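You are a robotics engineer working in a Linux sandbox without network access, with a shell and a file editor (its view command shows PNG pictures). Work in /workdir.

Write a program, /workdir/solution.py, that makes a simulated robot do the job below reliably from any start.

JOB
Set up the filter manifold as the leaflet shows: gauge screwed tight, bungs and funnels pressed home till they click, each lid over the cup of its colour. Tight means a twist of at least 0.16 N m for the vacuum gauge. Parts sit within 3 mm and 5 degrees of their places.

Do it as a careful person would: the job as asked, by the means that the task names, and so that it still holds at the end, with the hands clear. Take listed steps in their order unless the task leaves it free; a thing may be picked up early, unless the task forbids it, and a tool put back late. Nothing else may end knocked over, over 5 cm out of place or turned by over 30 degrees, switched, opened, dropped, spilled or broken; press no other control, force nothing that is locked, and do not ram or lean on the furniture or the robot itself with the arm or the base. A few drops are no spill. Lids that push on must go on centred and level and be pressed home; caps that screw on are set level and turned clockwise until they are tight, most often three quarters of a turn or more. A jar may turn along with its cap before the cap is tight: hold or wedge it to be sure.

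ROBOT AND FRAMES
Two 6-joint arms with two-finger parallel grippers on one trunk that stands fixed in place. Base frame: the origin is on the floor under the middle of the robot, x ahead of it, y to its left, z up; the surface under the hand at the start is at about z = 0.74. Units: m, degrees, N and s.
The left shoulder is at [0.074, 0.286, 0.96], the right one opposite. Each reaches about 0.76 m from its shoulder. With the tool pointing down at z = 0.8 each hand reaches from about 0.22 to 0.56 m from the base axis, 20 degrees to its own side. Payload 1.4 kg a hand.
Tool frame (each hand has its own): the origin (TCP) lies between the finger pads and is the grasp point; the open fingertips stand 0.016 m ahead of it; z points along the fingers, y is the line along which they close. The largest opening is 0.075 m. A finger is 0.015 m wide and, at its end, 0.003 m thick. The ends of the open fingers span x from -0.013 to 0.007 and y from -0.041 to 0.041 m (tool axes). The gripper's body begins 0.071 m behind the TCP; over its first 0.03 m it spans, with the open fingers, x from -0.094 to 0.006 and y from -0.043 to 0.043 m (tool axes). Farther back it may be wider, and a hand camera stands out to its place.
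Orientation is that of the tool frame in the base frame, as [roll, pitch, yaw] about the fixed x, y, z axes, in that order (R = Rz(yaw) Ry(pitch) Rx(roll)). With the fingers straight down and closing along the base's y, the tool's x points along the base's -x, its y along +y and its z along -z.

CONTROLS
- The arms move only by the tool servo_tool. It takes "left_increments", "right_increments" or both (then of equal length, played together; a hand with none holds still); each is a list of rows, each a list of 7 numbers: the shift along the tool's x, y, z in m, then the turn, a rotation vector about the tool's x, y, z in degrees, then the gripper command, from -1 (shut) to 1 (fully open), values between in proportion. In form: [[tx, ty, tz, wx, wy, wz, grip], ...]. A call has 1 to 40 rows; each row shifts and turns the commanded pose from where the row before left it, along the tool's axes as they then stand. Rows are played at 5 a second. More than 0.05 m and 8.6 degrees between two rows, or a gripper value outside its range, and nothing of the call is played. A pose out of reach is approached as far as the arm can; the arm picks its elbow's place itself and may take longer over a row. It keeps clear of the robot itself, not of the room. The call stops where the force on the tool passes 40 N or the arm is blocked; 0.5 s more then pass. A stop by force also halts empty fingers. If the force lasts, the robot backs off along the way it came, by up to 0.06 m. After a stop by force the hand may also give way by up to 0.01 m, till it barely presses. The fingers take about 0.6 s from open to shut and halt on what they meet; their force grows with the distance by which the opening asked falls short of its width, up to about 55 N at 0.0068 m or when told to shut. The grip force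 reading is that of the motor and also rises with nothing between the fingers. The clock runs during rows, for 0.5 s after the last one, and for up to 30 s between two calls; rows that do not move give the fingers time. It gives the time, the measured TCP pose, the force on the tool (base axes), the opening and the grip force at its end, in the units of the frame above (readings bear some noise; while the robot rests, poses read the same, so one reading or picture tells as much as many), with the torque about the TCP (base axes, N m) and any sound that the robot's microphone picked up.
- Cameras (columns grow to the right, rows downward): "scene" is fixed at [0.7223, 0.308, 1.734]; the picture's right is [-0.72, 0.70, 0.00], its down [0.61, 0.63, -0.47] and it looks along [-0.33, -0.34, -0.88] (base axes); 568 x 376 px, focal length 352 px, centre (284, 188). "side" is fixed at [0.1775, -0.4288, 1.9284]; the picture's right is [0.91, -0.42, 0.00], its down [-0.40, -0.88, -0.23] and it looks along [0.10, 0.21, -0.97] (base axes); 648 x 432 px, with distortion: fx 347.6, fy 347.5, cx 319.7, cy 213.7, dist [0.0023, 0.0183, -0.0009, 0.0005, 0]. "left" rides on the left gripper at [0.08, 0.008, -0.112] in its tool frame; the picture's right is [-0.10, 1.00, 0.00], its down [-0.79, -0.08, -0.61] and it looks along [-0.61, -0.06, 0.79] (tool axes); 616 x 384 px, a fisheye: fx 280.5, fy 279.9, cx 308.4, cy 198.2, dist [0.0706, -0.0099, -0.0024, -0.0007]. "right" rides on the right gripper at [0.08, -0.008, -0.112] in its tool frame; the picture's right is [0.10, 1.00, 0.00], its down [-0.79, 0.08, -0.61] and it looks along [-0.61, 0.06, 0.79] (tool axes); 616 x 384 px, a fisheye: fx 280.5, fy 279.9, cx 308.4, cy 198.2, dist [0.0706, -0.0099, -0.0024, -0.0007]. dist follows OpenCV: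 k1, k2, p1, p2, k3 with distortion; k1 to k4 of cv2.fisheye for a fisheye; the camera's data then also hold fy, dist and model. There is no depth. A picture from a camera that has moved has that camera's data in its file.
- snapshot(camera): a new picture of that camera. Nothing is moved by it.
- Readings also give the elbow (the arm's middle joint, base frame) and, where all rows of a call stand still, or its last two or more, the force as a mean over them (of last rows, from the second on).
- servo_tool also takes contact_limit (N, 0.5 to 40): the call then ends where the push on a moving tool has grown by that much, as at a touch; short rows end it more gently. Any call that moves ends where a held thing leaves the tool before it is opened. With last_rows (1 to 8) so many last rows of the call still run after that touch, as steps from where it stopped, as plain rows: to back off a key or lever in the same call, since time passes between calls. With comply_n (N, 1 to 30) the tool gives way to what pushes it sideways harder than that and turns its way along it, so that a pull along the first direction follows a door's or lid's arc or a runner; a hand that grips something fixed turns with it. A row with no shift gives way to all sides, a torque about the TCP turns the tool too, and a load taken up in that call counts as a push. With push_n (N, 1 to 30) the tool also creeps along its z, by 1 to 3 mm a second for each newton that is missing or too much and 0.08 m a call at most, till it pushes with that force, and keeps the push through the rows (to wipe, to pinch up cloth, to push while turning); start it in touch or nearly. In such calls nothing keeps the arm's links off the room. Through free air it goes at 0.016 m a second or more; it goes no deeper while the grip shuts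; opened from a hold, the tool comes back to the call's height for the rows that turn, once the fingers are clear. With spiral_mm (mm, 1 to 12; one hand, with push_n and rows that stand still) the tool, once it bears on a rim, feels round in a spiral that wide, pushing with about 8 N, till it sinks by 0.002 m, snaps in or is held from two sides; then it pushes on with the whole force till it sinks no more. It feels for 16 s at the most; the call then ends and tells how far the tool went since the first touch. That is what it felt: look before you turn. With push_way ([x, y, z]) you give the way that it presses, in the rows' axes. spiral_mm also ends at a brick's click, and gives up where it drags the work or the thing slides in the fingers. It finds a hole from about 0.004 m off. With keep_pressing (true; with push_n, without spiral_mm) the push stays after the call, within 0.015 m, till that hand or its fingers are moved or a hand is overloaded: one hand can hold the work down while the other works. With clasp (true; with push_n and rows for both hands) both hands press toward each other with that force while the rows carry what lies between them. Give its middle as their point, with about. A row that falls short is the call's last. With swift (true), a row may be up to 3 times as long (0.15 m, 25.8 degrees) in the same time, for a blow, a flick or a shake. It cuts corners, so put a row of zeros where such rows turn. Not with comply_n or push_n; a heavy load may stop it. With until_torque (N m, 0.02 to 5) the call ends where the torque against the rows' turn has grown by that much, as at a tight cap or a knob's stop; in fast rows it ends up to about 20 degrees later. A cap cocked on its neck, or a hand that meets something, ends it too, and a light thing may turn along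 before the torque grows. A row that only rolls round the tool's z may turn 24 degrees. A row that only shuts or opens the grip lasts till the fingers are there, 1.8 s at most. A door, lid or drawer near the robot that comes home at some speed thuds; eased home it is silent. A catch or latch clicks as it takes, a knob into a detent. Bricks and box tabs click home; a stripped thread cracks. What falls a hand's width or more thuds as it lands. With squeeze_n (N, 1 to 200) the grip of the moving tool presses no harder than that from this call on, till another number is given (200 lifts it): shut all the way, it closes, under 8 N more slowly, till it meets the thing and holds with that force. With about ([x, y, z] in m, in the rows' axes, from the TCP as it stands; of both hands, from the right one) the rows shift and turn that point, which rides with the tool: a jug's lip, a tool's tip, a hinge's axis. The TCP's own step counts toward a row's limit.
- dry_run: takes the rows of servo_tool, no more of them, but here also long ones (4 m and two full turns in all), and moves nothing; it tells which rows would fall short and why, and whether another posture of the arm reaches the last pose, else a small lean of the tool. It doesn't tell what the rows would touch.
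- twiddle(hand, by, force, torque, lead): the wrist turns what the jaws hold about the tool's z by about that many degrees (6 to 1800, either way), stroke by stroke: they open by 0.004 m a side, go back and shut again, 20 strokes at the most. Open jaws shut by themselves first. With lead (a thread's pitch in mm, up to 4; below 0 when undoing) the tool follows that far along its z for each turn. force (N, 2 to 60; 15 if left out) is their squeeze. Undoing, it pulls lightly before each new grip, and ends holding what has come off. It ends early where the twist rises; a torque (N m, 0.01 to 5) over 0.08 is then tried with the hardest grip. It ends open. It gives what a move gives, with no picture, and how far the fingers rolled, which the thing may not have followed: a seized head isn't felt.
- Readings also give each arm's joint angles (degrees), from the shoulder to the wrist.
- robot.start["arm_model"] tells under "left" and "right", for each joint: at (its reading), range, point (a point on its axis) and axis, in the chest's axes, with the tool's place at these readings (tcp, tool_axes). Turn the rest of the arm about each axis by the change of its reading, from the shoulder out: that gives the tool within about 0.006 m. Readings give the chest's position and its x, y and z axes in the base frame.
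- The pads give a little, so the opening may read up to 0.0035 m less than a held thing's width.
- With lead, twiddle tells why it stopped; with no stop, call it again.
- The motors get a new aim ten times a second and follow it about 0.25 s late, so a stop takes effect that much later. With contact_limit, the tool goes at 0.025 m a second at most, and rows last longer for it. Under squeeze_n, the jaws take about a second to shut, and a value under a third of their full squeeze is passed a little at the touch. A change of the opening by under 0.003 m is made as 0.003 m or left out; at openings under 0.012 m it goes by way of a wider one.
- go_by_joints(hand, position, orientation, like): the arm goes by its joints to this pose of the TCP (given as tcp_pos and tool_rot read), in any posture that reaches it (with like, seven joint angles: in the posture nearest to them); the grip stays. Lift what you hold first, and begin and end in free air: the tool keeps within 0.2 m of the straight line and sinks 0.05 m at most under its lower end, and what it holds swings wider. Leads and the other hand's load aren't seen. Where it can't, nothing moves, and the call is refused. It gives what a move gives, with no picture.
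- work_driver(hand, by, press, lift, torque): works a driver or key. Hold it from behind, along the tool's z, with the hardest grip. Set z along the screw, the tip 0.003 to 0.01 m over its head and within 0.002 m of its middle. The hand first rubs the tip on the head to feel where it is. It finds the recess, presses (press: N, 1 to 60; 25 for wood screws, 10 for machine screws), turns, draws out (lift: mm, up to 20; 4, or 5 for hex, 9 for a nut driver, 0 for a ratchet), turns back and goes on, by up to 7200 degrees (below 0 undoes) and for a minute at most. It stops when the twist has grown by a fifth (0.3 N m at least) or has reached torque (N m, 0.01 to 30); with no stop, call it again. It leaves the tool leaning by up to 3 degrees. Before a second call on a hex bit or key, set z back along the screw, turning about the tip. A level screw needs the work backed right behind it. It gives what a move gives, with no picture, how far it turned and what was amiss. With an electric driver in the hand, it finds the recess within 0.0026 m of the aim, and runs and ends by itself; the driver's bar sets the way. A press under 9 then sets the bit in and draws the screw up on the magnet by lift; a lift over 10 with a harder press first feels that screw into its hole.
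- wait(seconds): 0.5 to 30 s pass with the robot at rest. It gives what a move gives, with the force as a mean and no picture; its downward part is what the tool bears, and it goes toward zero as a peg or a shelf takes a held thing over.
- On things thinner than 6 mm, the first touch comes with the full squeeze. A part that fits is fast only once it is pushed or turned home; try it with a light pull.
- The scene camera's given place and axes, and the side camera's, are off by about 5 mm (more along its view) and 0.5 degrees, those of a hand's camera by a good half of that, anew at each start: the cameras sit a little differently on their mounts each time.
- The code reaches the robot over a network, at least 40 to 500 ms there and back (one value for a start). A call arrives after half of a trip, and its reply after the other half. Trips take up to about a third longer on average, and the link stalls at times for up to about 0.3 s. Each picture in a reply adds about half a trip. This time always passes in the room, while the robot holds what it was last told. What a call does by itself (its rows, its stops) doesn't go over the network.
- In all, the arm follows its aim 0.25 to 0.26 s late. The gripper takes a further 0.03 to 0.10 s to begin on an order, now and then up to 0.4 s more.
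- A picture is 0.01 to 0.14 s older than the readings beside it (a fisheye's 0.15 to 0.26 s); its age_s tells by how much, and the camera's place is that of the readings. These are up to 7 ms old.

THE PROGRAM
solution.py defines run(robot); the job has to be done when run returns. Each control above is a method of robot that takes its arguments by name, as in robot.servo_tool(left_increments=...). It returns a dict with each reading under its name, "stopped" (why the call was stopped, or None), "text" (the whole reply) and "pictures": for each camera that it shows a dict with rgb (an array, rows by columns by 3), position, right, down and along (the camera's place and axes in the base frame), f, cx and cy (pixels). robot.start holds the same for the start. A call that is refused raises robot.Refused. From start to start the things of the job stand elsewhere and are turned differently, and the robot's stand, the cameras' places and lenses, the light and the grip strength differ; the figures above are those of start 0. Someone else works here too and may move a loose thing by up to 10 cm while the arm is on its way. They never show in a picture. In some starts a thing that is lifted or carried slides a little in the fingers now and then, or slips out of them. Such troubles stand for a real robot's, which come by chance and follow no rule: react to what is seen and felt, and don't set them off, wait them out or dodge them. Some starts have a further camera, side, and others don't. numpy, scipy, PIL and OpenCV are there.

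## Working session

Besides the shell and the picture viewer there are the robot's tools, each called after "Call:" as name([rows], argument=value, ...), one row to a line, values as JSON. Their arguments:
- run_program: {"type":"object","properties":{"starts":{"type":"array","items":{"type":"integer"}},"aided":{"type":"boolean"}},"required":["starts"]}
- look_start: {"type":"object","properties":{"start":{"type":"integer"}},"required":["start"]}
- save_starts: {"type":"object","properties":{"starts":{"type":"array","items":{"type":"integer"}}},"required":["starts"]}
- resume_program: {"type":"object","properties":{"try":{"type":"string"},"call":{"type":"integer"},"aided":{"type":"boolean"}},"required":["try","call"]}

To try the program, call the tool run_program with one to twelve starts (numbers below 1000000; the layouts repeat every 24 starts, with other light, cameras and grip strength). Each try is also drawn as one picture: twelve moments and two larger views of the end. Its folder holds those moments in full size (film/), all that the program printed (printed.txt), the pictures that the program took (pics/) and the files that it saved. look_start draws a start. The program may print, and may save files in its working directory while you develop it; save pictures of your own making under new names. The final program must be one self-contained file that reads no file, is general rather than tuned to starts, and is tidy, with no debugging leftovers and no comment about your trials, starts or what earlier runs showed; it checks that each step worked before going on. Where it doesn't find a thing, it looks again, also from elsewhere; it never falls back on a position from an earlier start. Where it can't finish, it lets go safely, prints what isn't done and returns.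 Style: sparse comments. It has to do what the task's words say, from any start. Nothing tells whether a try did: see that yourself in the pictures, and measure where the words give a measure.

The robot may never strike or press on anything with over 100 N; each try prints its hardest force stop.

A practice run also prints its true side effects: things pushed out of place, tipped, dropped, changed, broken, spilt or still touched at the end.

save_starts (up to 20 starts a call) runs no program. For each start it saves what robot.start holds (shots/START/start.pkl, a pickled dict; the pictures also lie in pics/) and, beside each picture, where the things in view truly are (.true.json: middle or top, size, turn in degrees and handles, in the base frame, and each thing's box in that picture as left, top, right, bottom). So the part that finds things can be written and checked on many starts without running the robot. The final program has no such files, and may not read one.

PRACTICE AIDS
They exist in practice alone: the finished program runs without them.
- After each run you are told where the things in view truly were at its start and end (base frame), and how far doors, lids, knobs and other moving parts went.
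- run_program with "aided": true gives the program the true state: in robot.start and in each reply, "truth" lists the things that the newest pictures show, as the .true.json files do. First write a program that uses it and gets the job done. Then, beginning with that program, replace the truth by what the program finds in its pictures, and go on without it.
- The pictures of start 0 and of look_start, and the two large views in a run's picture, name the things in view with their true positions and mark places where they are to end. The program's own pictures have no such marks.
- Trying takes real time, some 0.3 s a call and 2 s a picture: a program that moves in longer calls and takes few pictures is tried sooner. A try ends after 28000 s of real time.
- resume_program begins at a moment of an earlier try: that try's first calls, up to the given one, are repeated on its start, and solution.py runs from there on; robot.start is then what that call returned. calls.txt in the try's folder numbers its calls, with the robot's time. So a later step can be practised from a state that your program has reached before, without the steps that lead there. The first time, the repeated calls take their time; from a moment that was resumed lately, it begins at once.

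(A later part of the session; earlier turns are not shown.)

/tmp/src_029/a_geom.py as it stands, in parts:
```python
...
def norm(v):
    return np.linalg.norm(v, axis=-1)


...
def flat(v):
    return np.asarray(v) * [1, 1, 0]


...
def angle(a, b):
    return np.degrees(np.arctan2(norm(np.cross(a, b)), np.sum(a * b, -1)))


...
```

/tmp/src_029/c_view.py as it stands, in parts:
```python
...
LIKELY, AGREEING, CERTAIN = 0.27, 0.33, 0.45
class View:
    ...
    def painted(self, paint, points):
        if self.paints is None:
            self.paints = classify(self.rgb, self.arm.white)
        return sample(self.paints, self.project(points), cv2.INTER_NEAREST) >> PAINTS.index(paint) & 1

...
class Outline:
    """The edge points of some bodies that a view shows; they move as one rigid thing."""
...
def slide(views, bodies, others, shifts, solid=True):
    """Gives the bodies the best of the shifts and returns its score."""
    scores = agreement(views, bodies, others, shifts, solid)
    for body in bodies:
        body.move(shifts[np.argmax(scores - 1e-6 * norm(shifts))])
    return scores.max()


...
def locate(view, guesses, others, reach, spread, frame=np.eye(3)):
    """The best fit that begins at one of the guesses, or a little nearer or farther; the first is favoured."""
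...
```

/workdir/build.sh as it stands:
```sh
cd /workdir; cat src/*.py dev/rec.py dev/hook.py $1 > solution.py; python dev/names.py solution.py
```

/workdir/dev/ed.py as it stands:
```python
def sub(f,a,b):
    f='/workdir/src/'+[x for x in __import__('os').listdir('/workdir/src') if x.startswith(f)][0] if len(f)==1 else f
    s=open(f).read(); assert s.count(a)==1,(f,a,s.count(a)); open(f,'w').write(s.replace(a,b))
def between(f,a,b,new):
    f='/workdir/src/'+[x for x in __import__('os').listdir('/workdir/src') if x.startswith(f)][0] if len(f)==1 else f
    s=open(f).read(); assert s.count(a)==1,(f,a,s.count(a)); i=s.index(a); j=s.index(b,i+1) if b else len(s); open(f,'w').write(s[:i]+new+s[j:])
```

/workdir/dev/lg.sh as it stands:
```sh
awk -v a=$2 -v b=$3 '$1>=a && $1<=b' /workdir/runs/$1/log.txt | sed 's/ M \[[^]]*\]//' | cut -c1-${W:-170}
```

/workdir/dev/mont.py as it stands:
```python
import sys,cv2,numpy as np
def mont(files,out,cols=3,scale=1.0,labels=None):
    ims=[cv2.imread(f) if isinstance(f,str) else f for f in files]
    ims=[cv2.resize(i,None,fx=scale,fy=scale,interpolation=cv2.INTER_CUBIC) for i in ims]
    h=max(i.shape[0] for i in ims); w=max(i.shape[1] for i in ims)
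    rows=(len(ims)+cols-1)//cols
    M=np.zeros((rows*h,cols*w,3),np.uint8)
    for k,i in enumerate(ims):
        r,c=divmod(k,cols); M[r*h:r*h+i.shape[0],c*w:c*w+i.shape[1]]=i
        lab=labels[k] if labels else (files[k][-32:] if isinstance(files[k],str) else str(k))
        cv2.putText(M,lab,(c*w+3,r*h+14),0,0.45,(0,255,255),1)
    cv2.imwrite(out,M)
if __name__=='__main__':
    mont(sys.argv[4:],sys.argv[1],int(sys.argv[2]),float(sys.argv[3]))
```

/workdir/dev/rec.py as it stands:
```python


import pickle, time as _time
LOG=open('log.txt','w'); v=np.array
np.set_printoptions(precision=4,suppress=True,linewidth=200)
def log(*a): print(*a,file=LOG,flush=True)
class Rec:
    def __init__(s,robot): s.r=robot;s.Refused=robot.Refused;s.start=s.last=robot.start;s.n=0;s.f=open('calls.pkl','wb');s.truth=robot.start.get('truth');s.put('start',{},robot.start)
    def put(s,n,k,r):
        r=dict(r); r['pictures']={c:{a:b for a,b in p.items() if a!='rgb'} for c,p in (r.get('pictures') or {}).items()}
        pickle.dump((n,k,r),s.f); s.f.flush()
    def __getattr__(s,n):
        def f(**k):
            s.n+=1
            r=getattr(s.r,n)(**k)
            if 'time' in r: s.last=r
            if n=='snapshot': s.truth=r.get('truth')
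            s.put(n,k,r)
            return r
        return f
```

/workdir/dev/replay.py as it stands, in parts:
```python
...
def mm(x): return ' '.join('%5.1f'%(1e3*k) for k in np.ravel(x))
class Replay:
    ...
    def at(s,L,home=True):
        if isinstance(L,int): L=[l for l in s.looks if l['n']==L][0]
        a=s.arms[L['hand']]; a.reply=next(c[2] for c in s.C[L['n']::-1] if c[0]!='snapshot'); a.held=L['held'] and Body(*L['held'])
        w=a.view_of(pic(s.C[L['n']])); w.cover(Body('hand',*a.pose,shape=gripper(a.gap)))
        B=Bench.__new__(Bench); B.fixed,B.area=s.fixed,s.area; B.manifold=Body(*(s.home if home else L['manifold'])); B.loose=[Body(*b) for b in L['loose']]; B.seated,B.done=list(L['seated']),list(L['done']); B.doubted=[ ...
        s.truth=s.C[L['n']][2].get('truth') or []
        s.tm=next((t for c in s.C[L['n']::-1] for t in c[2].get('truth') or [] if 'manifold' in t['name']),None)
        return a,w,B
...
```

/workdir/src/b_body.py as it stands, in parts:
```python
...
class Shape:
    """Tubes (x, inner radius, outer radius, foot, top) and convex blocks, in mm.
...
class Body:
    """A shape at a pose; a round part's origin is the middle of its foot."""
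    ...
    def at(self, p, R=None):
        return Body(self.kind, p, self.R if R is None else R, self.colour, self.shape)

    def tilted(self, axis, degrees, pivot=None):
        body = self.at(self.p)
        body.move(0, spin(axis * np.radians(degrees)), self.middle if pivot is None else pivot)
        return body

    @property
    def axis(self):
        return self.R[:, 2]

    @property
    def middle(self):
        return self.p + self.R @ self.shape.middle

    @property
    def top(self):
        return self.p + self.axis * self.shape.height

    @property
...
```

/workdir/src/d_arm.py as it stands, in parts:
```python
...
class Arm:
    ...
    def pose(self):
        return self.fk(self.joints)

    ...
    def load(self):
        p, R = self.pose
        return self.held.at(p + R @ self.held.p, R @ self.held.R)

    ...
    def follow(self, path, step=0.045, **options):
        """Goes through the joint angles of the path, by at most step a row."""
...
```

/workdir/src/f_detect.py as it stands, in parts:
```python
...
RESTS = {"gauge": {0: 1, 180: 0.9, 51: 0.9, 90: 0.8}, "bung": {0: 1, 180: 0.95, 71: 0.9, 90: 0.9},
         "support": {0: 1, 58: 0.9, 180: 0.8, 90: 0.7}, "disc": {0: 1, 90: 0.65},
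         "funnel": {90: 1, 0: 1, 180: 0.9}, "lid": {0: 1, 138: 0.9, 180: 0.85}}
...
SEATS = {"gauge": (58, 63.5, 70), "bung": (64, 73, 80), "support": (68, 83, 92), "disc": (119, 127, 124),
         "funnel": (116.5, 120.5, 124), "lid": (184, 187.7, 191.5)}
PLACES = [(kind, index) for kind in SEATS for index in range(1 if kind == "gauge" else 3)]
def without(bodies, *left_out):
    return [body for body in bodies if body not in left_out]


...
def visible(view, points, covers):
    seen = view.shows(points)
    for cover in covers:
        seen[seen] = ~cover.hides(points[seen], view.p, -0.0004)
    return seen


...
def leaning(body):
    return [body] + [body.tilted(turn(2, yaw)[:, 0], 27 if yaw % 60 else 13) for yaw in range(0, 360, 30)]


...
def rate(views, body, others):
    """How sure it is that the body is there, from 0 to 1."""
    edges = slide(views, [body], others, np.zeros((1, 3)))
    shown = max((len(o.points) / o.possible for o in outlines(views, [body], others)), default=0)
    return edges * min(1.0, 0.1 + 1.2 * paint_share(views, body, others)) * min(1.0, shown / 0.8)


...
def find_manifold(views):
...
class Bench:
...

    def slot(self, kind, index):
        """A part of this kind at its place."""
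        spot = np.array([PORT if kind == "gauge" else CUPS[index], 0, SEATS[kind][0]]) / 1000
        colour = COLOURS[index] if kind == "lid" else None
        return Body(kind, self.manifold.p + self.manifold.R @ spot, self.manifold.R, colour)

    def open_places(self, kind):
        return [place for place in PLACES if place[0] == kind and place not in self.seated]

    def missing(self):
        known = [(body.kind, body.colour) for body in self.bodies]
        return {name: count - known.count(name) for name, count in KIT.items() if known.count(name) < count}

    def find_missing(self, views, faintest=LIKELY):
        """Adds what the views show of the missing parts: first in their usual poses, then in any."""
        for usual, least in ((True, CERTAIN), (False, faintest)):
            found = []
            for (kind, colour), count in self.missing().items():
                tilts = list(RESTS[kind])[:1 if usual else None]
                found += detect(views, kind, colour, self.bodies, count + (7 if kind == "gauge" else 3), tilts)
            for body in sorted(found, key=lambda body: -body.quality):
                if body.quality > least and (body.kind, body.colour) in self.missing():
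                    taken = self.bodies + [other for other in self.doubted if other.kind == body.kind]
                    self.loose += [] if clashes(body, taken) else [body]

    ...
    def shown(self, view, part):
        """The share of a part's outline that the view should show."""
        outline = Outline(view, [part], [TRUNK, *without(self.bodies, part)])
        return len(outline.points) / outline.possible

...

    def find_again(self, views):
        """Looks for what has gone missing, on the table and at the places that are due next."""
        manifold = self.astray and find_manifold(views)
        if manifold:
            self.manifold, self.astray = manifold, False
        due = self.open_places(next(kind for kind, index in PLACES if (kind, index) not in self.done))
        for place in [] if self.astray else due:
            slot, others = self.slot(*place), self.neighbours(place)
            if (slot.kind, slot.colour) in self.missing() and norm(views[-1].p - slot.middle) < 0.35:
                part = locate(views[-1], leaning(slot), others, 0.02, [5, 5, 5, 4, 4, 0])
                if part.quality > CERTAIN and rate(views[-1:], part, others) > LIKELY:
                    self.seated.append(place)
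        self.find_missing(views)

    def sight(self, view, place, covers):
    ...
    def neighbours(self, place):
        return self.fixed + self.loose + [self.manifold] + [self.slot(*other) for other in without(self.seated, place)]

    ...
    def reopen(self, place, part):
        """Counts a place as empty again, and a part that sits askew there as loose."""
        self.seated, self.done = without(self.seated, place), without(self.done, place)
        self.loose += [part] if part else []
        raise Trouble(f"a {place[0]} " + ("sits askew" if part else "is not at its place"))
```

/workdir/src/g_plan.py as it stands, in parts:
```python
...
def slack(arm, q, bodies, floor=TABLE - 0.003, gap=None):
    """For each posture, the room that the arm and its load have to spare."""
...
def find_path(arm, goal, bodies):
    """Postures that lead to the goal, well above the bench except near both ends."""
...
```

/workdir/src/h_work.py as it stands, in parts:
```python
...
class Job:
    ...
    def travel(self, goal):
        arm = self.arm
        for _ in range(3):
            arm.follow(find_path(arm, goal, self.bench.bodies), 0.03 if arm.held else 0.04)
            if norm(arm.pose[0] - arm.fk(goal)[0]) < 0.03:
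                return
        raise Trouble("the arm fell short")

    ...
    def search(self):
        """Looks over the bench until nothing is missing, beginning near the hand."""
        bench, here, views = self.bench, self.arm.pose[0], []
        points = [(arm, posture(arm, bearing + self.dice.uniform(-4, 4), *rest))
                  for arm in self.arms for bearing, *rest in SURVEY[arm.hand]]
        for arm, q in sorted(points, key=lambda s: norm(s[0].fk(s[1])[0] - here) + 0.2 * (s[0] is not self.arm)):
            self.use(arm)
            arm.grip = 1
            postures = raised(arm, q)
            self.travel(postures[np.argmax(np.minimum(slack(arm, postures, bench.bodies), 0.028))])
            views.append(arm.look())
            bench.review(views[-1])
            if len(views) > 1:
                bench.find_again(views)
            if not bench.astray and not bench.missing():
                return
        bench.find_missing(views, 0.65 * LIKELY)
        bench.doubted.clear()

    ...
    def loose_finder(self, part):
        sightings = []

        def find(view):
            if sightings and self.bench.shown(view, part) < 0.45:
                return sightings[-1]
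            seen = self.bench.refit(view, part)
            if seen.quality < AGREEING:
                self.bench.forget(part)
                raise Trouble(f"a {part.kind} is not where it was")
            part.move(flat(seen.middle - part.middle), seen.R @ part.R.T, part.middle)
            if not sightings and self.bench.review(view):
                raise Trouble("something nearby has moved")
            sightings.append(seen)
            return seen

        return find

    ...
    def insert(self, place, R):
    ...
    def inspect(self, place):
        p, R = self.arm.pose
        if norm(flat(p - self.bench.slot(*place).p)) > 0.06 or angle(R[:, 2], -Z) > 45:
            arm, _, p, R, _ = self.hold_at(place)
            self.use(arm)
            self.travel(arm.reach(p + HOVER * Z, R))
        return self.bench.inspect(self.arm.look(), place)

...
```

View /workdir/view/a.png

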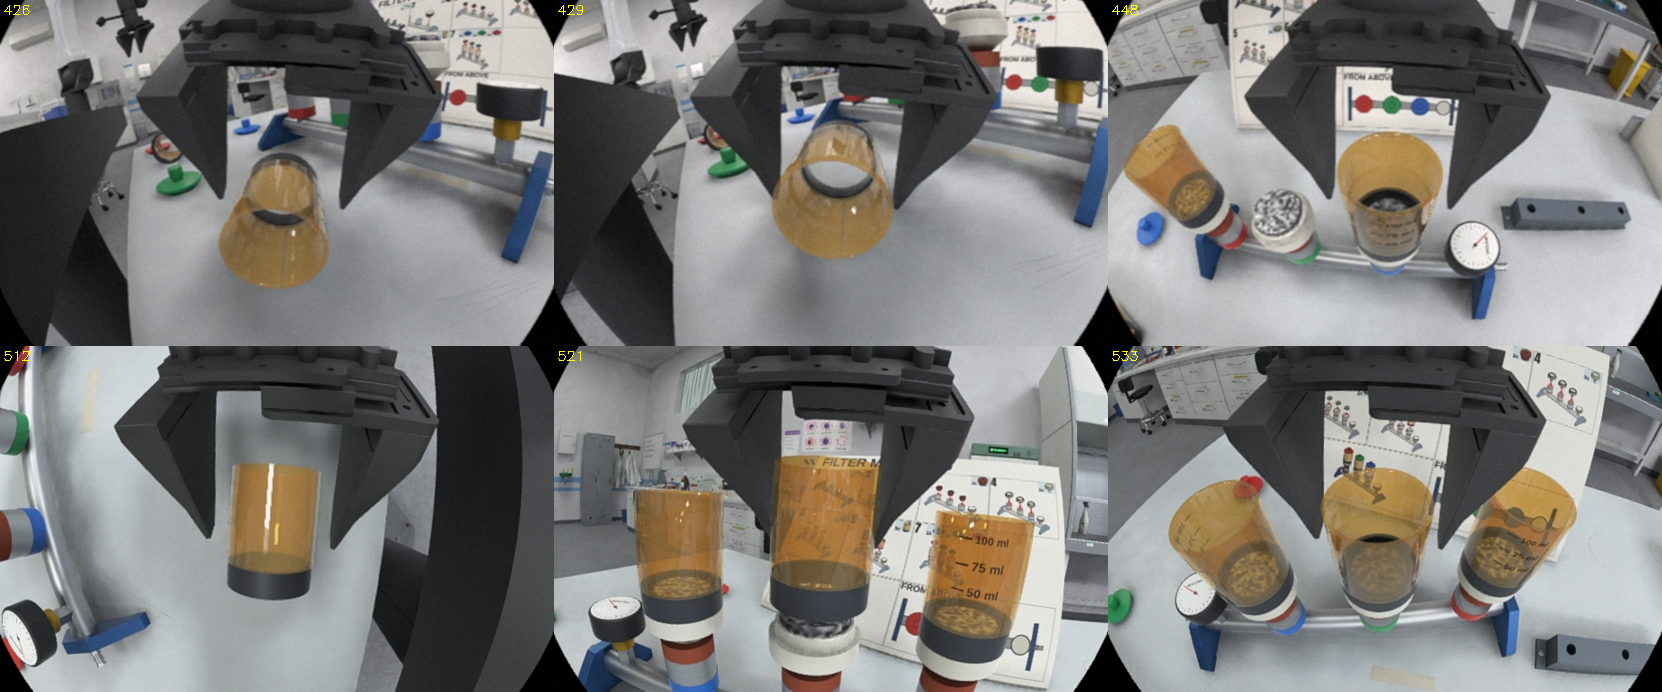

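```bash
cd /workdir/dev; export OMP_NUM_THREADS=1 OPENBLAS_NUM_THREADS=1; python - <<'E'
from replay import *
for run,a0,a1,pl in (('034_start129',528,604,('funnel',1)),('034_start124',443,457,('funnel',2))):
  R=Replay(run)
  for L in R.looks:
    if not a0<=L['n']<=a1: continue
    a,w,B=R.at(L,home=False); slot,o=B.slot(*pl),B.neighbours(pl)
    if norm(w.p-slot.middle)>.35: continue
    p=locate(w,leaning(slot),o,.02,[5,5,5,4,4,0])
    sh=[np.mean(w.painted(k,(q:=p.p+pts@p.R.T)[visible(w,q,[p,*o])]).tolist() or [-1]) for k,pts in p.shape.paints.items()]
    print(L['n'],'d %.2f q %.2f rate %.2f edges %.2f shown %.2f'%(norm(w.p-slot.middle),p.quality,rate([w],p,o),slide([w],[p],o,np.zeros((1,3))),B.shown(w,p)),np.round(sh,2),mm(p.middle-slot.middle),'%.0f'%angle(p.axis,Z))
E
```

```text
528 d 0.21 q 0.88 rate 0.12 edges 0.52 shown 0.37 [0.42 0.05]  -1.3  -0.5   3.1 1
530 d 0.18 q 0.79 rate 0.11 edges 0.50 shown 0.37 [0.33 0.05]  -0.8  -0.1   2.9 1
533 d 0.15 q 0.69 rate 0.13 edges 0.45 shown 0.04 [0.08 0.57]   3.0   0.4   0.0 0
537 d 0.23 q 0.59 rate 0.43 edges 0.58 shown 0.96 [0.5  0.62]   0.0  -1.0   2.0 1
539 d 0.18 q 0.82 rate 0.02 edges 0.45 shown 0.30 [-1.    0.67]  -0.0   1.1   0.6 0
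541 d 0.18 q 0.92 rate 0.06 edges 0.46 shown 0.30 [-1.   0.2]  -0.8  -0.9   1.7 1
543 d 0.23 q 0.82 rate 0.11 edges 0.49 shown 0.36 [1.   0.33]  -0.4   6.0  -1.8 5
551 d 0.35 q 0.79 rate 0.26 edges 0.48 shown 0.45 [0.69 0.83]   1.2   3.7  -1.3 0
553 d 0.29 q 0.00 rate 0.00 edges 0.00 shown 0.00 [-1. -1.]   0.0   0.0   0.0 0
560 d 0.34 q 0.67 rate 0.00 edges 0.22 shown 0.12 [0. 0.]  11.7   9.3  -5.9 15
595 d 0.20 q 0.69 rate 0.00 edges 0.30 shown 0.09 [ 1. -1.]  -4.3  -2.2  17.2 30
599 d 0.16 q 0.88 rate 0.02 edges 0.45 shown 0.27 [-1. -1.]  -2.8  -0.1   1.5 0
601 d 0.22 q 0.92 rate 0.11 edges 0.47 shown 0.38 [0.5  0.33]  -0.9  -2.2   3.5 1
603 d 0.23 q 0.59 rate 0.30 edges 0.60 shown 0.99 [0.25 0.67]  -1.0  -0.6   2.1 0
443 d 0.23 q 0.82 rate 0.05 edges 0.54 shown 0.37 [0.43 0.  ]  -0.2   0.3   2.7 1
445 d 0.19 q 0.77 rate 0.12 edges 0.53 shown 0.47 [0.4  0.05]  -0.5   1.4   2.3 1
448 d 0.16 q 0.67 rate 0.17 edges 0.52 shown 0.34 [0.39 0.14]  -0.1   0.9   2.1 0
452 d 0.20 q 0.77 rate 0.16 edges 0.50 shown 0.82 [0.33 0.14]   0.3   0.7   2.4 1
454 d 0.06 q 0.64 rate 0.00 edges 0.22 shown 0.17 [-1.  0.]  -4.5  12.6   1.6 13
456 d 0.16 q 0.00 rate 0.00 edges 0.00 shown 0.00 [-1. -1.]   0.0   0.0   0.0 0
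```

```bash
cd /workdir/dev; cat > /tmp/e.py <<'E'
import sys; sys.path.insert(0,'/workdir/dev')
from ed import *
sub('f','"support": {0: 1, 58: 0.9, 180: 0.8, 90: 0.7}','"support": {0: 1, 58: 0.9, 180: 0.8, 90: 0.8, 116: 0.8}')
sub('f','''        due = self.open_places(next(kind for kind, index in PLACES if (kind, index) not in self.done))
        for place in [] if self.astray else due:
            slot, others = self.slot(*place), self.neighbours(place)
            if (slot.kind, slot.colour) in self.missing() and norm(views[-1].p - slot.middle) < 0.35:
                part = locate(views[-1], leaning(slot), others, 0.02, [5, 5, 5, 4, 4, 0])
                if part.quality > CERTAIN and rate(views[-1:], part, others) > LIKELY:
                    self.seated.append(place)
        self.find_missing(views)
''','''        for place in [] if self.astray else self.unsure_places():
            slot, others, view = self.slot(*place), self.neighbours(place), views[-1]
            if place in self.unsure_places() and norm(view.p - slot.middle) < 0.35:
                part = locate(view, leaning(slot), others, 0.02, [5, 5, 5, 4, 4, 0])
                plain = part.quality > 0.78 and self.shown(view, part) > 0.25 and norm(part.p - slot.p) < 0.007
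                if plain or part.quality > CERTAIN and rate([view], part, others) > LIKELY:
                    self.seated.append(place)
        if len(views) > 1:
            self.find_missing(views)
''')
sub('f','''        manifold = self.astray and find_manifold(views)
''','''        manifold = self.astray and len(views) > 1 and find_manifold(views)
''')
sub('f','''    def find_missing(self, views, faintest=LIKELY):''','''    def unsure_places(self):
        """The places that are due next and whose part is missing, so that it may be sitting there."""
        due = next((kind for kind, index in PLACES if (kind, index) not in self.done), None)
        return [place for place in self.open_places(due) if (due, self.slot(*place).colour) in self.missing()]

    def find_missing(self, views, faintest=LIKELY):''')
sub('f','''    def slot(self, kind, index):''','''    @property
    def obstacles(self):
        return self.bodies + [self.slot(*place) for place in self.unsure_places()]

    def slot(self, kind, index):''')
sub('h','''            if len(views) > 1:
                bench.find_again(views)
''','''            bench.find_again(views)
''')
sub('h','find_path(arm, goal, self.bench.bodies)','find_path(arm, goal, self.bench.bodies if arm.held else self.bench.obstacles)')
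sub('h','''            arm.follow(find_path(arm, goal, self.bench.bodies if arm.held else self.bench.obstacles), 0.03 if arm.held else 0.04)
''','''            arm.follow(find_path(arm, goal, bodies), step)
''')
sub('h','''        arm = self.arm
        for _ in range(3):
            arm.follow(find_path''','''        arm = self.arm
        bodies, step = (self.bench.bodies, 0.03) if arm.held else (self.bench.obstacles, 0.04)
        for _ in range(3):
            arm.follow(find_path''')
sub('h','slack(arm, postures, bench.bodies)','slack(arm, postures, bench.obstacles)')
sub('h','''        def find(view):
            part, slot, _ = self.bench.inspect(view, place)
            if not part or norm(flat(part.p - slot.p)) > 0.014 or angle(part.axis, Z) > 16:
                self.bench.reopen(place, part)
            return slot if part.kind == "gauge" else part
''','''        sightings = []

        def find(view):
            part, slot, _ = self.bench.inspect(view, place)
            if part and norm(flat(part.p - slot.p)) < 0.014 and angle(part.axis, Z) < 16:
                sightings.append(slot if part.kind == "gauge" else part)
            elif len(sightings) < 2:
                self.bench.reopen(place, part)
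            return sightings[-1]
''')
E
python /tmp/e.py; cd ..; sh build.sh; cd dev; export OMP_NUM_THREADS=1 OPENBLAS_NUM_THREADS=1
cat > fp.py <<'E'
from replay import *
import collections
N=collections.Counter()
for run in sys.argv[1:]:
  R=Replay(run)
  for L in R.looks[::2]:
    if L['held'] or L['by']=='pick': continue
    a,w,B=R.at(L,home=False)
    due=next((k for k,i in PLACES if (k,i) not in B.done),None)
    for pl in [p for p in PLACES if p[0]==due]:
        slot,o=B.slot(*pl),B.neighbours(pl); there=pl in B.seated
        if norm(w.p-slot.middle)>.35: continue
        S=B.seated; B.seated=without(S,pl)
        if B.shown(w,slot)>.2:
            p=locate(w,leaning(slot),o,.02,[5,5,5,4,4,0])
            plain=p.quality>.78 and B.shown(w,p)>.25 and norm(p.p-slot.p)<.007; old=p.quality>CERTAIN and rate([w],p,o)>LIKELY
            N[due,there,'n']+=1; N[due,there,'plain']+=int(plain); N[due,there,'old']+=int(old); N[due,there,'any']+=int(old or plain)
        B.seated=S
for k in SEATS: print(k,*[('there' if t else 'empty',[N[k,t,x] for x in ('n','plain','old','any')]) for t in (True,False)])
E
(timeout 570 python fp.py 034_start12{0,1,2,3} > /tmp/f1 & timeout 570 python fp.py 034_start12{5,6,7,8} > /tmp/f2; wait); cat /tmp/f1 /tmp/f2
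```

```text
undefined: []
attrs? ['suppress']
unused: []
long: []
gauge ('there', [8, 8, 8, 8]) ('empty', [4, 0, 0, 0])
bung ('there', [7, 7, 6, 7]) ('empty', [6, 0, 0, 0])
support ('there', [13, 3, 12, 12]) ('empty', [4, 0, 0, 0])
disc ('there', [35, 16, 22, 26]) ('empty', [20, 5, 1, 6])
funnel ('there', [32, 23, 21, 29]) ('empty', [17, 0, 0, 0])
lid ('there', [13, 9, 13, 13]) ('empty', [8, 0, 0, 0])
gauge ('there', [6, 5, 6, 6]) ('empty', [2, 0, 0, 0])
bung ('there', [11, 11, 11, 11]) ('empty', [5, 0, 0, 0])
support ('there', [13, 2, 11, 11]) ('empty', [6, 0, 0, 0])
disc ('there', [28, 16, 20, 24]) ('empty', [21, 8, 0, 8])
funnel ('there', [30, 23, 21, 30]) ('empty', [16, 0, 0, 0])
lid ('there', [15, 10, 15, 15]) ('empty', [5, 0, 0, 0])
```

```bash
cd /workdir/dev; cat > /tmp/e.py <<'E'
import sys; sys.path.insert(0,'/workdir/dev')
from ed import *
between('f','''        for place in [] if self.astray else self.unsure_places():''','''        if len(views) > 1:
            self.find_missing''','''        for place in [] if self.astray else PLACES:
            if place in self.unsure_places() and self.occupied(views[-1], place):
                self.seated.append(place)
''')
sub('f','''    def find_again(self, views):''','''    def occupied(self, view, place):
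        """Whether the view shows a part at a place; a funnel is see-through, so its outline may have to do."""
        slot, others = self.slot(*place), self.neighbours(place)
        if norm(view.p - slot.middle) > 0.35:
            return False
        part = locate(view, leaning(slot), others, 0.02, [5, 5, 5, 4, 4, 0])
        if part.kind == "funnel" and part.quality > 0.78 and norm(part.p - slot.p) < 0.007:
            return self.shown(view, part) > 0.25
        return part.quality > CERTAIN and rate([view], part, others) > LIKELY

    def find_again(self, views):''')
E
python /tmp/e.py; grep -n "def find_again" -A14 ../src/f_detect.py
for s in "122 440 490" "126 135 189" "126 520 573" "131 430 481"; do set -- $s; echo "== $1"; W=150 sh lg.sh 034_start$1 $2 $3 | grep -v "refit\|inspect" | tail -22; done
```

```text
261:    def find_again(self, views):
262-        """Looks for what has gone missing, on the table and at the places that are due next."""
263-        manifold = self.astray and len(views) > 1 and find_manifold(views)
264-        if manifold:
265-            self.manifold, self.astray = manifold, False
266-        for place in [] if self.astray else PLACES:
267-            if place in self.unsure_places() and self.occupied(views[-1], place):
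268-                self.seated.append(place)
269-        if len(views) > 1:
270-            self.find_missing(views)
271-
272-    def sight(self, view, place, covers):
273-        """A part at its place, as the view shows the manifold and what sits on it."""
274-        slot, manifold = self.slot(*place), self.manifold.at(self.manifold.p)
275-        parts = {other: self.slot(*other) for other in without(self.seated, place) if other[0] != "disc"}
== 122
441 675   sight 2.7 -6.7 -4.2 q 0.61 
450 684   settle 9 left -0.3 0.8 4.4
451 686   press 3.5 p 392.3 -7.1 926.3 F [-2.0, 1.4, 5.0] gap 55.4  above 15.4
453 687   sight 0.6 -6.9 -1.0 q 0.64 
460 695   settle 7 left -0.6 0.9 0.7
461 696   press 3.5 p 389.3 -10.1 926.0 F [-2.6, 7.0, 3.8] gap 55.4  above 11.9
463 697   sight -0.9 -8.2 -0.3 q 0.65 
469 704   press 3.5 p 386.1 -9.6 925.2 F [-0.4, -2.5, 4.9] gap 55.4  above 10.4
471 705   sight -0.9 -7.7 -0.4 q 0.65 
477 712   press 3.5 p 382.7 -13.3 926.2 F [0.5, 3.7, 4.1] gap 55.4  above 11.5
479 713   sight 0.6 -10.5 -4.2 q 0.58 
489 724   settle 10 left -0.6 -0.1 4.7
490 726   press 3.5 p 392.8 -8.8 926.6 F [-2.6, -0.5, 5.2] gap 55.4  above 15.7
490 726 TROUBLE a funnel would not go in p 392.8 -8.8 926.6 F [-2.6, -0.5, 5.2] gap 55.4 
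== 126
148 300   SLID -2.3 -0.4 3.8 turn 0.6
148 300   sight -1.7 2.7 1.5 q 0.76 
150 302   sight 0.6 0.5 2.1 q 0.77 
152 305   press 7 p 476.2 -5.7 857.8 F [0.9, -0.7, 2.2] gap 37.0  above 12.4
153 307   press 7 p 478.0 -7.4 845.8 F [0.4, -1.5, 0.3] gap 37.0  above 0.4
154 308   press 7 p 479.0 -8.4 840.4 F [1.2, -1.2, 9.6] gap 37.0  above -4.9
155 310   press 7 p 479.1 -8.2 840.6 F [1.5, -1.3, 8.9] gap 37.0  above -4.7
157 312   press 10 p 478.7 -8.6 839.6 F [-2.1, 1.5, 11.5] gap 36.8  
158 314   press 18 p 477.8 -8.4 837.0 F [-2.5, 1.2, 19.6] gap 36.8 snap 
159 315   press 10 p 478.5 -8.2 838.8 F [-2.5, 1.8, 9.6] gap 36.8  
160 317   press 4 p 478.2 -8.6 839.4 F [-5.9, 4.5, 5.5] gap 36.8  
160 317   withdraw p 478.2 -8.6 839.4 F [-5.9, 4.5, 5.5] gap 36.8 
162 320 CARRY right  bung at 340.4 71.5 754.0 tilt 0 pitch 0 roll 4 cost 0.0 -> ('bung', 1) pitch 0 roll -21 cost 0.0 grip (38, 18.5, 11, 0, 0) cpu 38
173 338   shut p 338.8 71.2 776.3 F [1.7, 1.6, -1.5] gap 34.0 
177 342   SLID -1.4 0.0 3.8 turn 1.6
177 342   sight 2.6 -2.2 2.8 q 0.84 
179 344   sight 2.0 -2.9 6.5 q 0.85 
186 352   settle 7 left 0.6 -0.2 1.4
187 353   press 7 p 481.1 -104.5 855.2 F [5.6, 3.5, 1.5] gap 36.4  above 7.5
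188 355   press 7 p 479.9 -103.7 843.6 F [6.1, 4.7, 3.0] gap 36.4  above -4.1
189 356   press 7 p 479.9 -103.9 842.1 F [5.9, 4.0, 8.0] gap 36.4  above -5.6
189 356 TROUBLE a bung would not go in p 479.9 -103.9 842.1 F [5.9, 4.0, 8.0] gap 36.4 
== 126
520 799   sight 0.6 -9.9 -5.3 q 0.54 
526 806   settle 6 left -0.4 0.3 3.6
527 807   press 3.5 p 482.1 -18.1 926.9 F [-4.7, 6.5, 5.1] gap 53.8  above 14.7
529 808   sight 2.1 -11.3 -4.9 q 0.55 
538 818   settle 9 left -0.5 1.2 4.6
539 819   press 3.5 p 483.3 -22.0 929.1 F [2.8, -0.8, 5.9] gap 53.8  above 16.5
541 820   sight 2.9 -13.6 -4.2 q 0.54 
546 826   settle 5 left -0.3 0.7 5.2
547 828   press 3.5 p 481.3 -23.0 929.1 F [3.1, 1.3, 5.7] gap 53.8  above 15.8
549 828   sight 5.3 -13.8 -4.7 q 0.52 
557 837   settle 8 left -1.1 1.3 6.0
558 839   press 3.5 p 481.1 -27.8 929.7 F [-0.3, 9.4, 5.8] gap 53.6  above 17.0
560 840   sight 6.4 -8.6 0.2 q 0.50 
572 853   settle 12 left 0.3 -1.7 2.2
573 854   press 3.5 p 490.2 -16.7 931.0 F [-9.1, 8.6, 1.9] gap 53.8  above 13.4
573 854 TROUBLE a funnel would not go in p 490.2 -16.7 931.0 F [-9.1, 8.6, 1.9] gap 53.8 
== 131
431 704   sight -3.6 1.8 -1.0 q 0.52 
438 712   settle 7 left -1.2 -0.6 -1.8
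439 714   press 3.5 p 463.3 -382.1 873.9 F [-0.4, 0.1, 4.5] gap 54.7  above 7.4
440 715   press 3.5 p 464.1 -382.1 873.8 F [-1.3, -0.1, 4.5] gap 54.7  above 7.3
442 716   sight -3.1 1.5 0.5 q 0.60 
449 725   settle 7 left -0.4 0.6 -1.2
450 726   press 3.5 p 461.7 -383.4 874.7 F [0.0, 0.0, 3.4] gap 54.7  above 6.7
451 728   press 3.5 p 462.5 -383.8 873.6 F [-0.4, 1.3, 4.9] gap 54.7  above 5.6
453 729   sight -1.0 0.5 0.3 q 0.60 
460 737   settle 7 left 0.6 -0.2 1.1
461 739   press 3.5 p 461.4 -379.0 874.6 F [2.2, -0.2, 2.9] gap 54.7  above 6.9
462 740   press 3.5 p 462.3 -379.4 873.6 F [0.7, -1.3, 5.3] gap 54.7  above 5.9
464 742   SLID 0.8 0.0 2.1 turn 0.6
464 742   sight -1.0 1.3 0.4 q 0.55 
471 750   press 3.5 p 456.5 -379.3 878.9 F [1.1, -1.0, 4.8] gap 54.7  above 9.3
472 752   press 3.5 p 456.5 -379.3 878.9 F [0.7, -1.1, 5.3] gap 54.7  above 9.3
474 753   SLID 2.1 0.1 -0.5 turn 0.8
474 753   sight -1.5 0.5 0.2 q 0.67 
481 762   press 3.5 p 468.9 -382.9 881.3 F [-4.1, 1.2, 6.1] gap 54.7  above 10.3
481 762 TROUBLE a funnel would not go in p 468.9 -382.9 881.3 F [-4.1, 1.2, 6.1] gap 54.7 
```

```bash
cd /workdir; for s in "122 425 441" "126 500 520" "131 412 431"; do set -- $s; (cd dev; W=190 sh lg.sh 034_start$1 $2 $3 | grep -v "refit\|inspect" | tail -5); done; cat > dev/fits.py <<'E'
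import cv2,numpy as np,sys,glob
ims=[]
for spec in sys.argv[1:]:
    run,ns=spec.split(':')
    for n in ns.split(','):
        im=cv2.imread(glob.glob(f'/workdir/runs/{run}/fit_{int(n):03d}_*.jpg')[0]); cv2.putText(im,run[9:]+' '+n,(5,25),0,.8,(0,255,255),2); ims.append(im)
while len(ims)%3: ims.append(0*ims[0])
m=np.vstack([np.hstack(ims[i:i+3]) for i in range(0,len(ims),3)]); s=1650/m.shape[1]
cv2.imwrite('/workdir/view/b.png',cv2.resize(m,None,fx=s,fy=s,interpolation=cv2.INTER_AREA))
E
python dev/fits.py 034_start122:441,463 034_start126:520,541 034_start131:431,453
```

```text
425 658   sight 0.5 -2.5 -1.0 q 0.64 
433 668   press 3.5 p 388.8 -4.6 925.7 F [-0.2, -1.6, 4.1] gap 55.4  above 11.6
435 669   sight 0.4 -4.7 -0.1 q 0.72 
439 674   press 3.5 p 387.0 -8.1 925.9 F [-0.4, -0.1, 4.4] gap 55.4  above 11.0
441 675   sight 2.7 -6.7 -4.2 q 0.61 
506 785   press 3.5 p 483.1 -11.5 928.6 F [1.8, -6.9, 4.7] gap 53.8  above 11.6
508 786   sight 1.7 -6.3 -5.1 q 0.52 
517 796   settle 9 left 0.5 0.4 4.3
518 798   press 3.5 p 480.3 -19.6 927.4 F [-2.6, 5.9, 2.7] gap 53.8  above 15.0
520 799   sight 0.6 -9.9 -5.3 q 0.54 
421 693   SLID -3.3 -0.0 -3.5 turn 5.7
421 693   sight -3.2 1.5 0.9 q 0.68 
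428 701   settle 7 left 2.7 -0.7 2.9
429 703   press 3.5 p 461.3 -381.6 882.0 F [0.3, 1.2, 5.3] gap 54.7  above 13.7
431 704   sight -3.6 1.8 -1.0 q 0.52 
```

View /workdir/view/b.png

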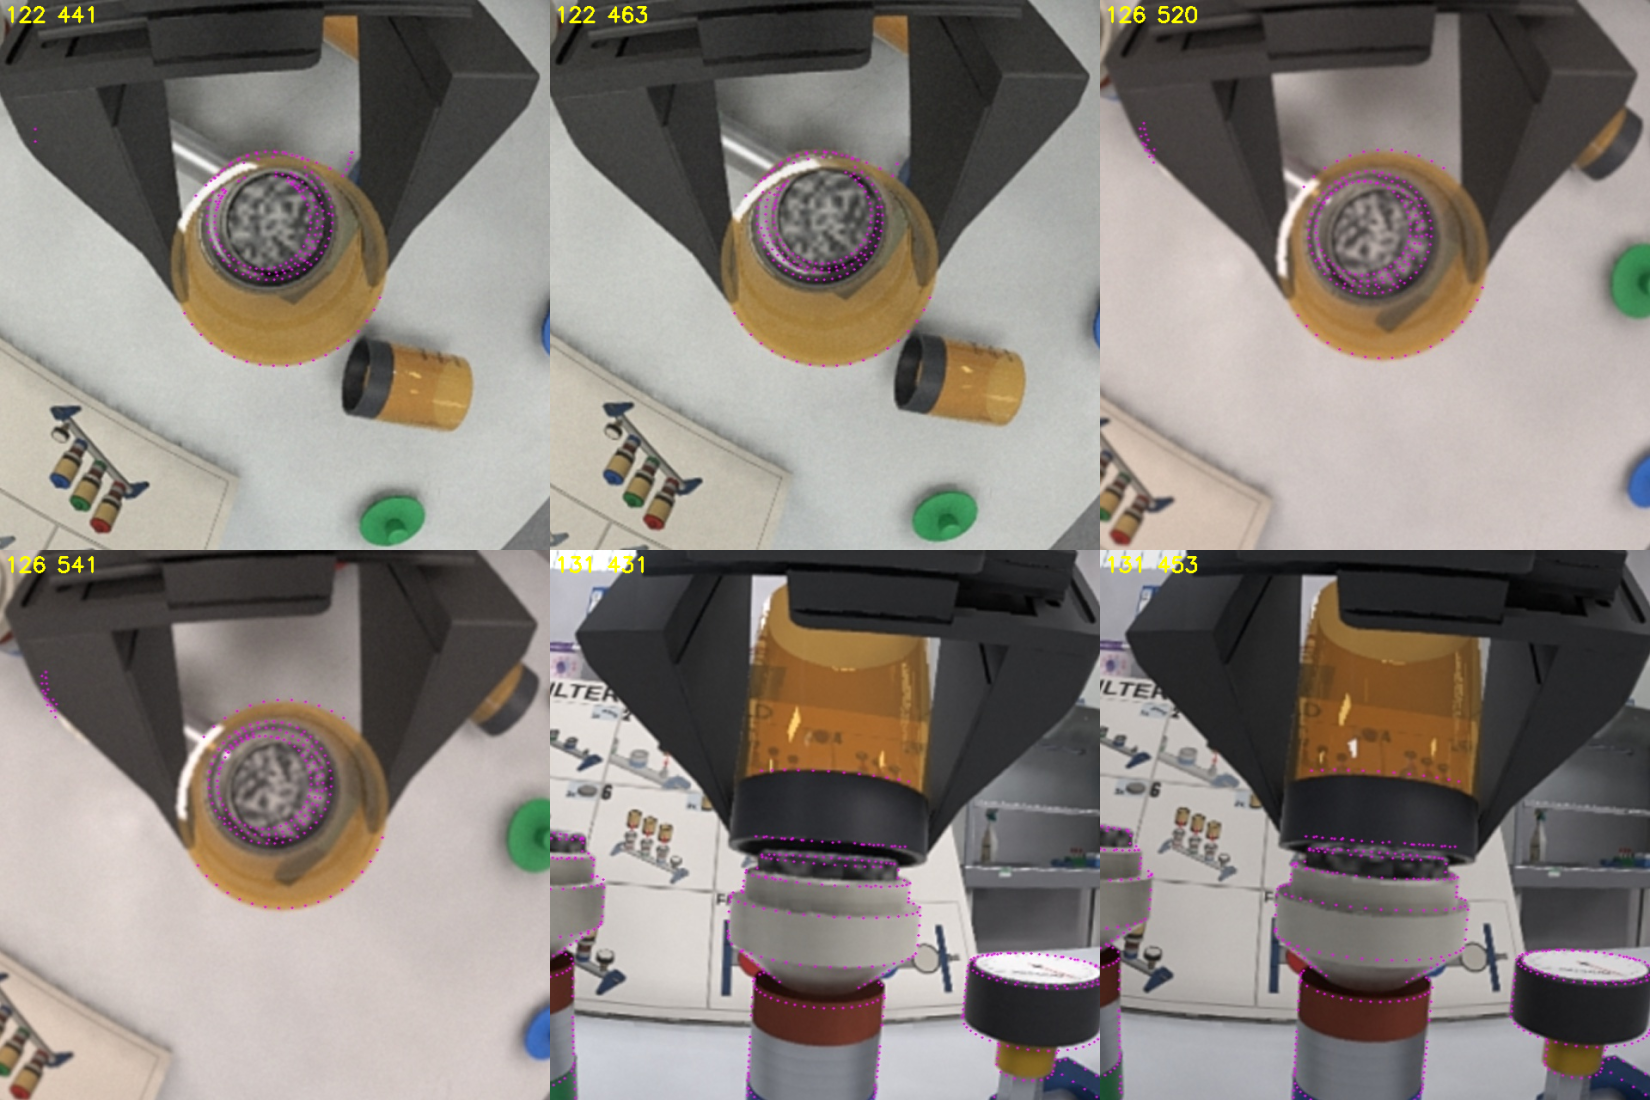

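```bash
cd /workdir/dev; export OMP_NUM_THREADS=1 OPENBLAS_NUM_THREADS=1; cat > vis.py <<'E'
from replay import *
out=[]
for run in sys.argv[2:]:
  R=Replay(run); G={}
  for L in R.looks:
    if L['by']=='insert': G.setdefault(L['task'][0],[]).append(L)
  for t,Ls in G.items():
    if len(Ls)<2: continue
    L=Ls[1]; a,w,B=R.at(L,home=False); pl=L['task'][3]; load=a.load
    solid=Body('x',load.p,load.R,shape=Shape(tubes=[(0,0,27.7,0,75)])) if pl[0]=='funnel' else load
    whole=[b for b in B.assembly if b.kind!='disc']
    n=len(Outline(w,whole,[solid]+B.loose).points); n2=len(Outline(w,whole,[load]+B.loose).points)
    out.append((run,L['n'],pl,round(angle(a.pose[1][:,2],-Z)),n,n2,len(Ls)-1,round(1e3*(a.pose[0][2]-load.p[2]))))
pickle.dump(out,open(sys.argv[1],'wb'))
E
(python vis.py /tmp/v1 $(cd ../runs; ls -d 034* 031_start9*) & python vis.py /tmp/v2 $(cd ../runs; ls -d 033* 031_start10*); wait); python - <<'E'
import pickle,collections,numpy as np
O=pickle.load(open('/tmp/v1','rb'))+pickle.load(open('/tmp/v2','rb'))
S=collections.defaultdict(list)
for o in O: S[o[2][0],min(o[3]//28,2),int(np.digitize(o[4],[50,150,300]))].append(o[6])
for k in sorted(S): print(k,len(S[k]),np.bincount(S[k],minlength=8)[1:])
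print([ (o[0][9:],o[1],o[2][0][0],*o[3:]) for o in O if o[6]>=4])
E
```

```text
('bung', 0, 2) 10 [9 1 0 0 0 0 0]
('bung', 0, 3) 81 [78  1  2  0  0  0  0]
('bung', 1, 2) 4 [4 0 0 0 0 0 0]
('bung', 1, 3) 16 [16  0  0  0  0  0  0]
('disc', 0, 2) 2 [2 0 0 0 0 0 0]
('disc', 0, 3) 78 [78  0  0  0  0  0  0]
('disc', 1, 3) 22 [22  0  0  0  0  0  0]
('funnel', 0, 2) 2 [2 0 0 0 0 0 0]
('funnel', 0, 3) 13 [13  0  0  0  0  0  0]
('funnel', 1, 0) 1 [1 0 0 0 0 0 0]
('funnel', 1, 1) 2 [1 0 0 1 0 0 0]
('funnel', 1, 2) 15 [10  1  0  0  0  0  4]
('funnel', 1, 3) 31 [24  3  2  0  0  0  2]
('funnel', 2, 2) 3 [3 0 0 0 0 0 0]
('funnel', 2, 3) 43 [31  7  0  2  1  1  1]
('gauge', 0, 1) 1 [1 0 0 0 0 0 0]
('gauge', 0, 2) 2 [1 1 0 0 0 0 0]
('gauge', 0, 3) 30 [22  8  0  0  0  0  0]
('gauge', 1, 2) 2 [2 0 0 0 0 0 0]
('gauge', 2, 3) 1 [1 0 0 0 0 0 0]
('lid', 0, 2) 5 [5 0 0 0 0 0 0]
('lid', 0, 3) 60 [60  0  0  0  0  0  0]
('lid', 1, 1) 3 [3 0 0 0 0 0 0]
('lid', 1, 2) 8 [8 0 0 0 0 0 0]
('lid', 1, 3) 20 [20  0  0  0  0  0  0]
('support', 0, 1) 1 [1 0 0 0 0 0 0]
('support', 0, 2) 6 [6 0 0 0 0 0 0]
('support', 0, 3) 65 [63  0  2  0  0  0  0]
('support', 1, 2) 11 [3 4 0 0 0 3 1]
('support', 1, 3) 23 [11  9  2  0  0  1  0]
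('support', 2, 3) 1 [1 0 0 0 0 0 0]
[('96', 462, 'f', 55, 517, 611, 7, 59), ('98', 429, 'f', 48, 248, 375, 7, 59), ('122', 425, 'f', 48, 248, 373, 7, 59), ('124', 492, 'f', 64, 839, 839, 6, 15), ('126', 502, 'f', 42, 191, 333, 7, 61), ('126', 663, 'f', 54, 143, 239, 4, 64), ('127', 540, 'f', 65, 814, 814, 4, 14), ('131', 416, 'f', 66, 619, 619, 7, 16), ('100', 518, 'f', 65, 738, 738, 5, 15), ('102', 263, 's', 37, 271, 271, 7, 42), ('111', 540, 'f', 48, 293, 409, 7, 60), ('112', 444, 'f', 64, 410, 410, 4, 27), ('114', 229, 's', 55, 169, 169, 6, 49), ('117', 212, 's', 49, 270, 270, 6, 49), ('118', 331, 's', 48, 891, 891, 6, 49), ('118', 524, 'f', 47, 304, 426, 7, 61), ('119', 235, 's', 48, 228, 228, 6, 47)]
```

```bash
cd /workdir/dev; export OMP_NUM_THREADS=1 OPENBLAS_NUM_THREADS=1; cat > vis.py <<'E'
from lib import *
import collections,re
S=collections.defaultdict(list)
for d in sorted(glob.glob('../runs/02[89]*')+glob.glob('../runs/03[134]*')+[x for a in sys.argv[1:] for x in glob.glob('../runs/'+a+'*')]):
  f=open(d+'/looks.pkl','rb'); G={}
  while True:
    try: L=pickle.load(f)
    except EOFError: break
    if L['by']=='insert': G.setdefault(L['task'][0],[]).append(L)
  for t,Ls in G.items():
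    if len(Ls)<2: continue
    L=Ls[1]; p,R=L['pose']; k=L['task'][3][0]
    if k not in('funnel','support'): continue
    lean=np.degrees(np.arctan2(-R[2,0],-R[2,2])); h=-1e3*(R@L['held'][1])[2]
    S[k,int(lean//20*20),int(np.digitize(h,[25,45,57])) if k=='funnel' else 0].append(len(Ls)-1)
for k in sorted(S): print(k,len(S[k]),np.bincount(S[k],minlength=8)[1:])
E
python vis.py; W=150 sh lg.sh 033_start114 226 275 | grep "sight\|press" | awk '{$1="";$2="";print}' | cut -c1-120; cd ..; python dev/fits.py 033_start114:229 033_start117:212 033_start118:331 033_start119:235 031_start102:263 031_start96:462
```

```text
('funnel', -100, 1) 1 [1 0 0 0 0 0 0]
('funnel', -80, 0) 4 [2 2 0 0 0 0 0]
('funnel', -80, 1) 3 [1 1 1 0 0 0 0]
('funnel', -80, 2) 7 [5 2 0 0 0 0 0]
('funnel', -80, 3) 8 [8 0 0 0 0 0 0]
('funnel', -60, 1) 2 [1 1 0 0 0 0 0]
('funnel', -60, 2) 2 [2 0 0 0 0 0 0]
('funnel', -60, 3) 56 [40  5  2  3  0  0  6]
('funnel', -20, 3) 6 [6 0 0 0 0 0 0]
('funnel', 0, 3) 11 [11  0  0  0  0  0  0]
('funnel', 20, 2) 2 [2 0 0 0 0 0 0]
('funnel', 20, 3) 1 [1 0 0 0 0 0 0]
('funnel', 40, 0) 7 [6 1 0 0 0 0 0]
('funnel', 40, 1) 2 [2 0 0 0 0 0 0]
('funnel', 40, 2) 6 [6 0 0 0 0 0 0]
('funnel', 40, 3) 4 [4 0 0 0 0 0 0]
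('funnel', 60, 0) 30 [22  2  1  2  1  1  1]
('funnel', 60, 1) 6 [5 0 0 1 0 0 0]
('funnel', 60, 2) 3 [2 1 0 0 0 0 0]
('funnel', 80, 0) 6 [5 1 0 0 0 0 0]
('funnel', 80, 1) 3 [2 0 1 0 0 0 0]
('funnel', 80, 2) 3 [1 0 1 0 1 0 0]
('funnel', 80, 3) 2 [2 0 0 0 0 0 0]
('support', -60, 0) 1 [0 1 0 0 0 0 0]
('support', -20, 0) 27 [26  0  1  0  0  0  0]
('support', 0, 0) 81 [80  0  1  0  0  0  0]
('support', 20, 0) 40 [29  7  2  0  0  0  2]
('support', 40, 0) 22 [7 7 3 0 0 4 1]
('support', 60, 0) 1 [0 0 1 0 0 0 0]
('support', 80, 0) 1 [1 0 0 0 0 0 0]
  sight 1.4 -2.1 1.4 q 0.90
  sight 1.2 -2.1 0.7 q 0.86
  press 3.5 p 494.9 -65.5 879.7 F [-1.7, -0.9, 6.2] gap 53.9 above 21.9
  press 3.5 p 495.1 -65.4 879.7 F [-2.2, -1.2, 4.1] gap 53.9 above 21.9
  sight 0.7 -0.6 1.6 q 0.91
  press 3.5 p 490.2 -67.0 879.4 F [-4.0, -1.8, 4.8] gap 53.9 above 20.5
  press 3.5 p 490.1 -66.7 879.0 F [-2.0, -0.9, 5.6] gap 53.9 above 20.2
  sight 0.8 -1.1 1.4 q 0.91
  press 3.5 p 496.3 -63.4 879.9 F [-3.7, -2.3, 6.1] gap 53.9 above 21.3
  press 3.5 p 497.3 -62.7 879.8 F [-3.7, -1.8, 5.2] gap 53.9 above 21.2
  sight 0.4 -0.3 1.6 q 0.91
  press 3.5 p 491.5 -65.9 879.9 F [-2.1, -0.9, 3.8] gap 53.9 above 21.7
  press 3.5 p 493.5 -64.9 879.1 F [-1.4, -1.1, 3.6] gap 53.9 above 21.0
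  sight 0.2 -0.2 1.2 q 0.90
  press 3.5 p 490.5 -61.9 879.5 F [-1.3, -1.3, 3.0] gap 53.9 above 21.7
  press 3.5 p 490.7 -62.1 879.4 F [-1.2, -0.6, 4.8] gap 53.9 above 21.6
  sight 1.1 -1.2 1.5 q 0.89
  press 3.5 p 485.9 -68.5 877.9 F [-1.1, -0.5, 0.5] gap 53.9 above 19.7
  press 3.5 p 487.1 -68.7 867.6 F [0.4, 0.2, 0.8] gap 53.9 above 9.4
  press 3.5 p 487.4 -68.5 856.1 F [-0.1, 0.0, 1.6] gap 53.9 above -2.0
  press 3.5 p 487.6 -68.1 855.2 F [-7.5, -3.8, 8.6] gap 53.9 above -2.9
```

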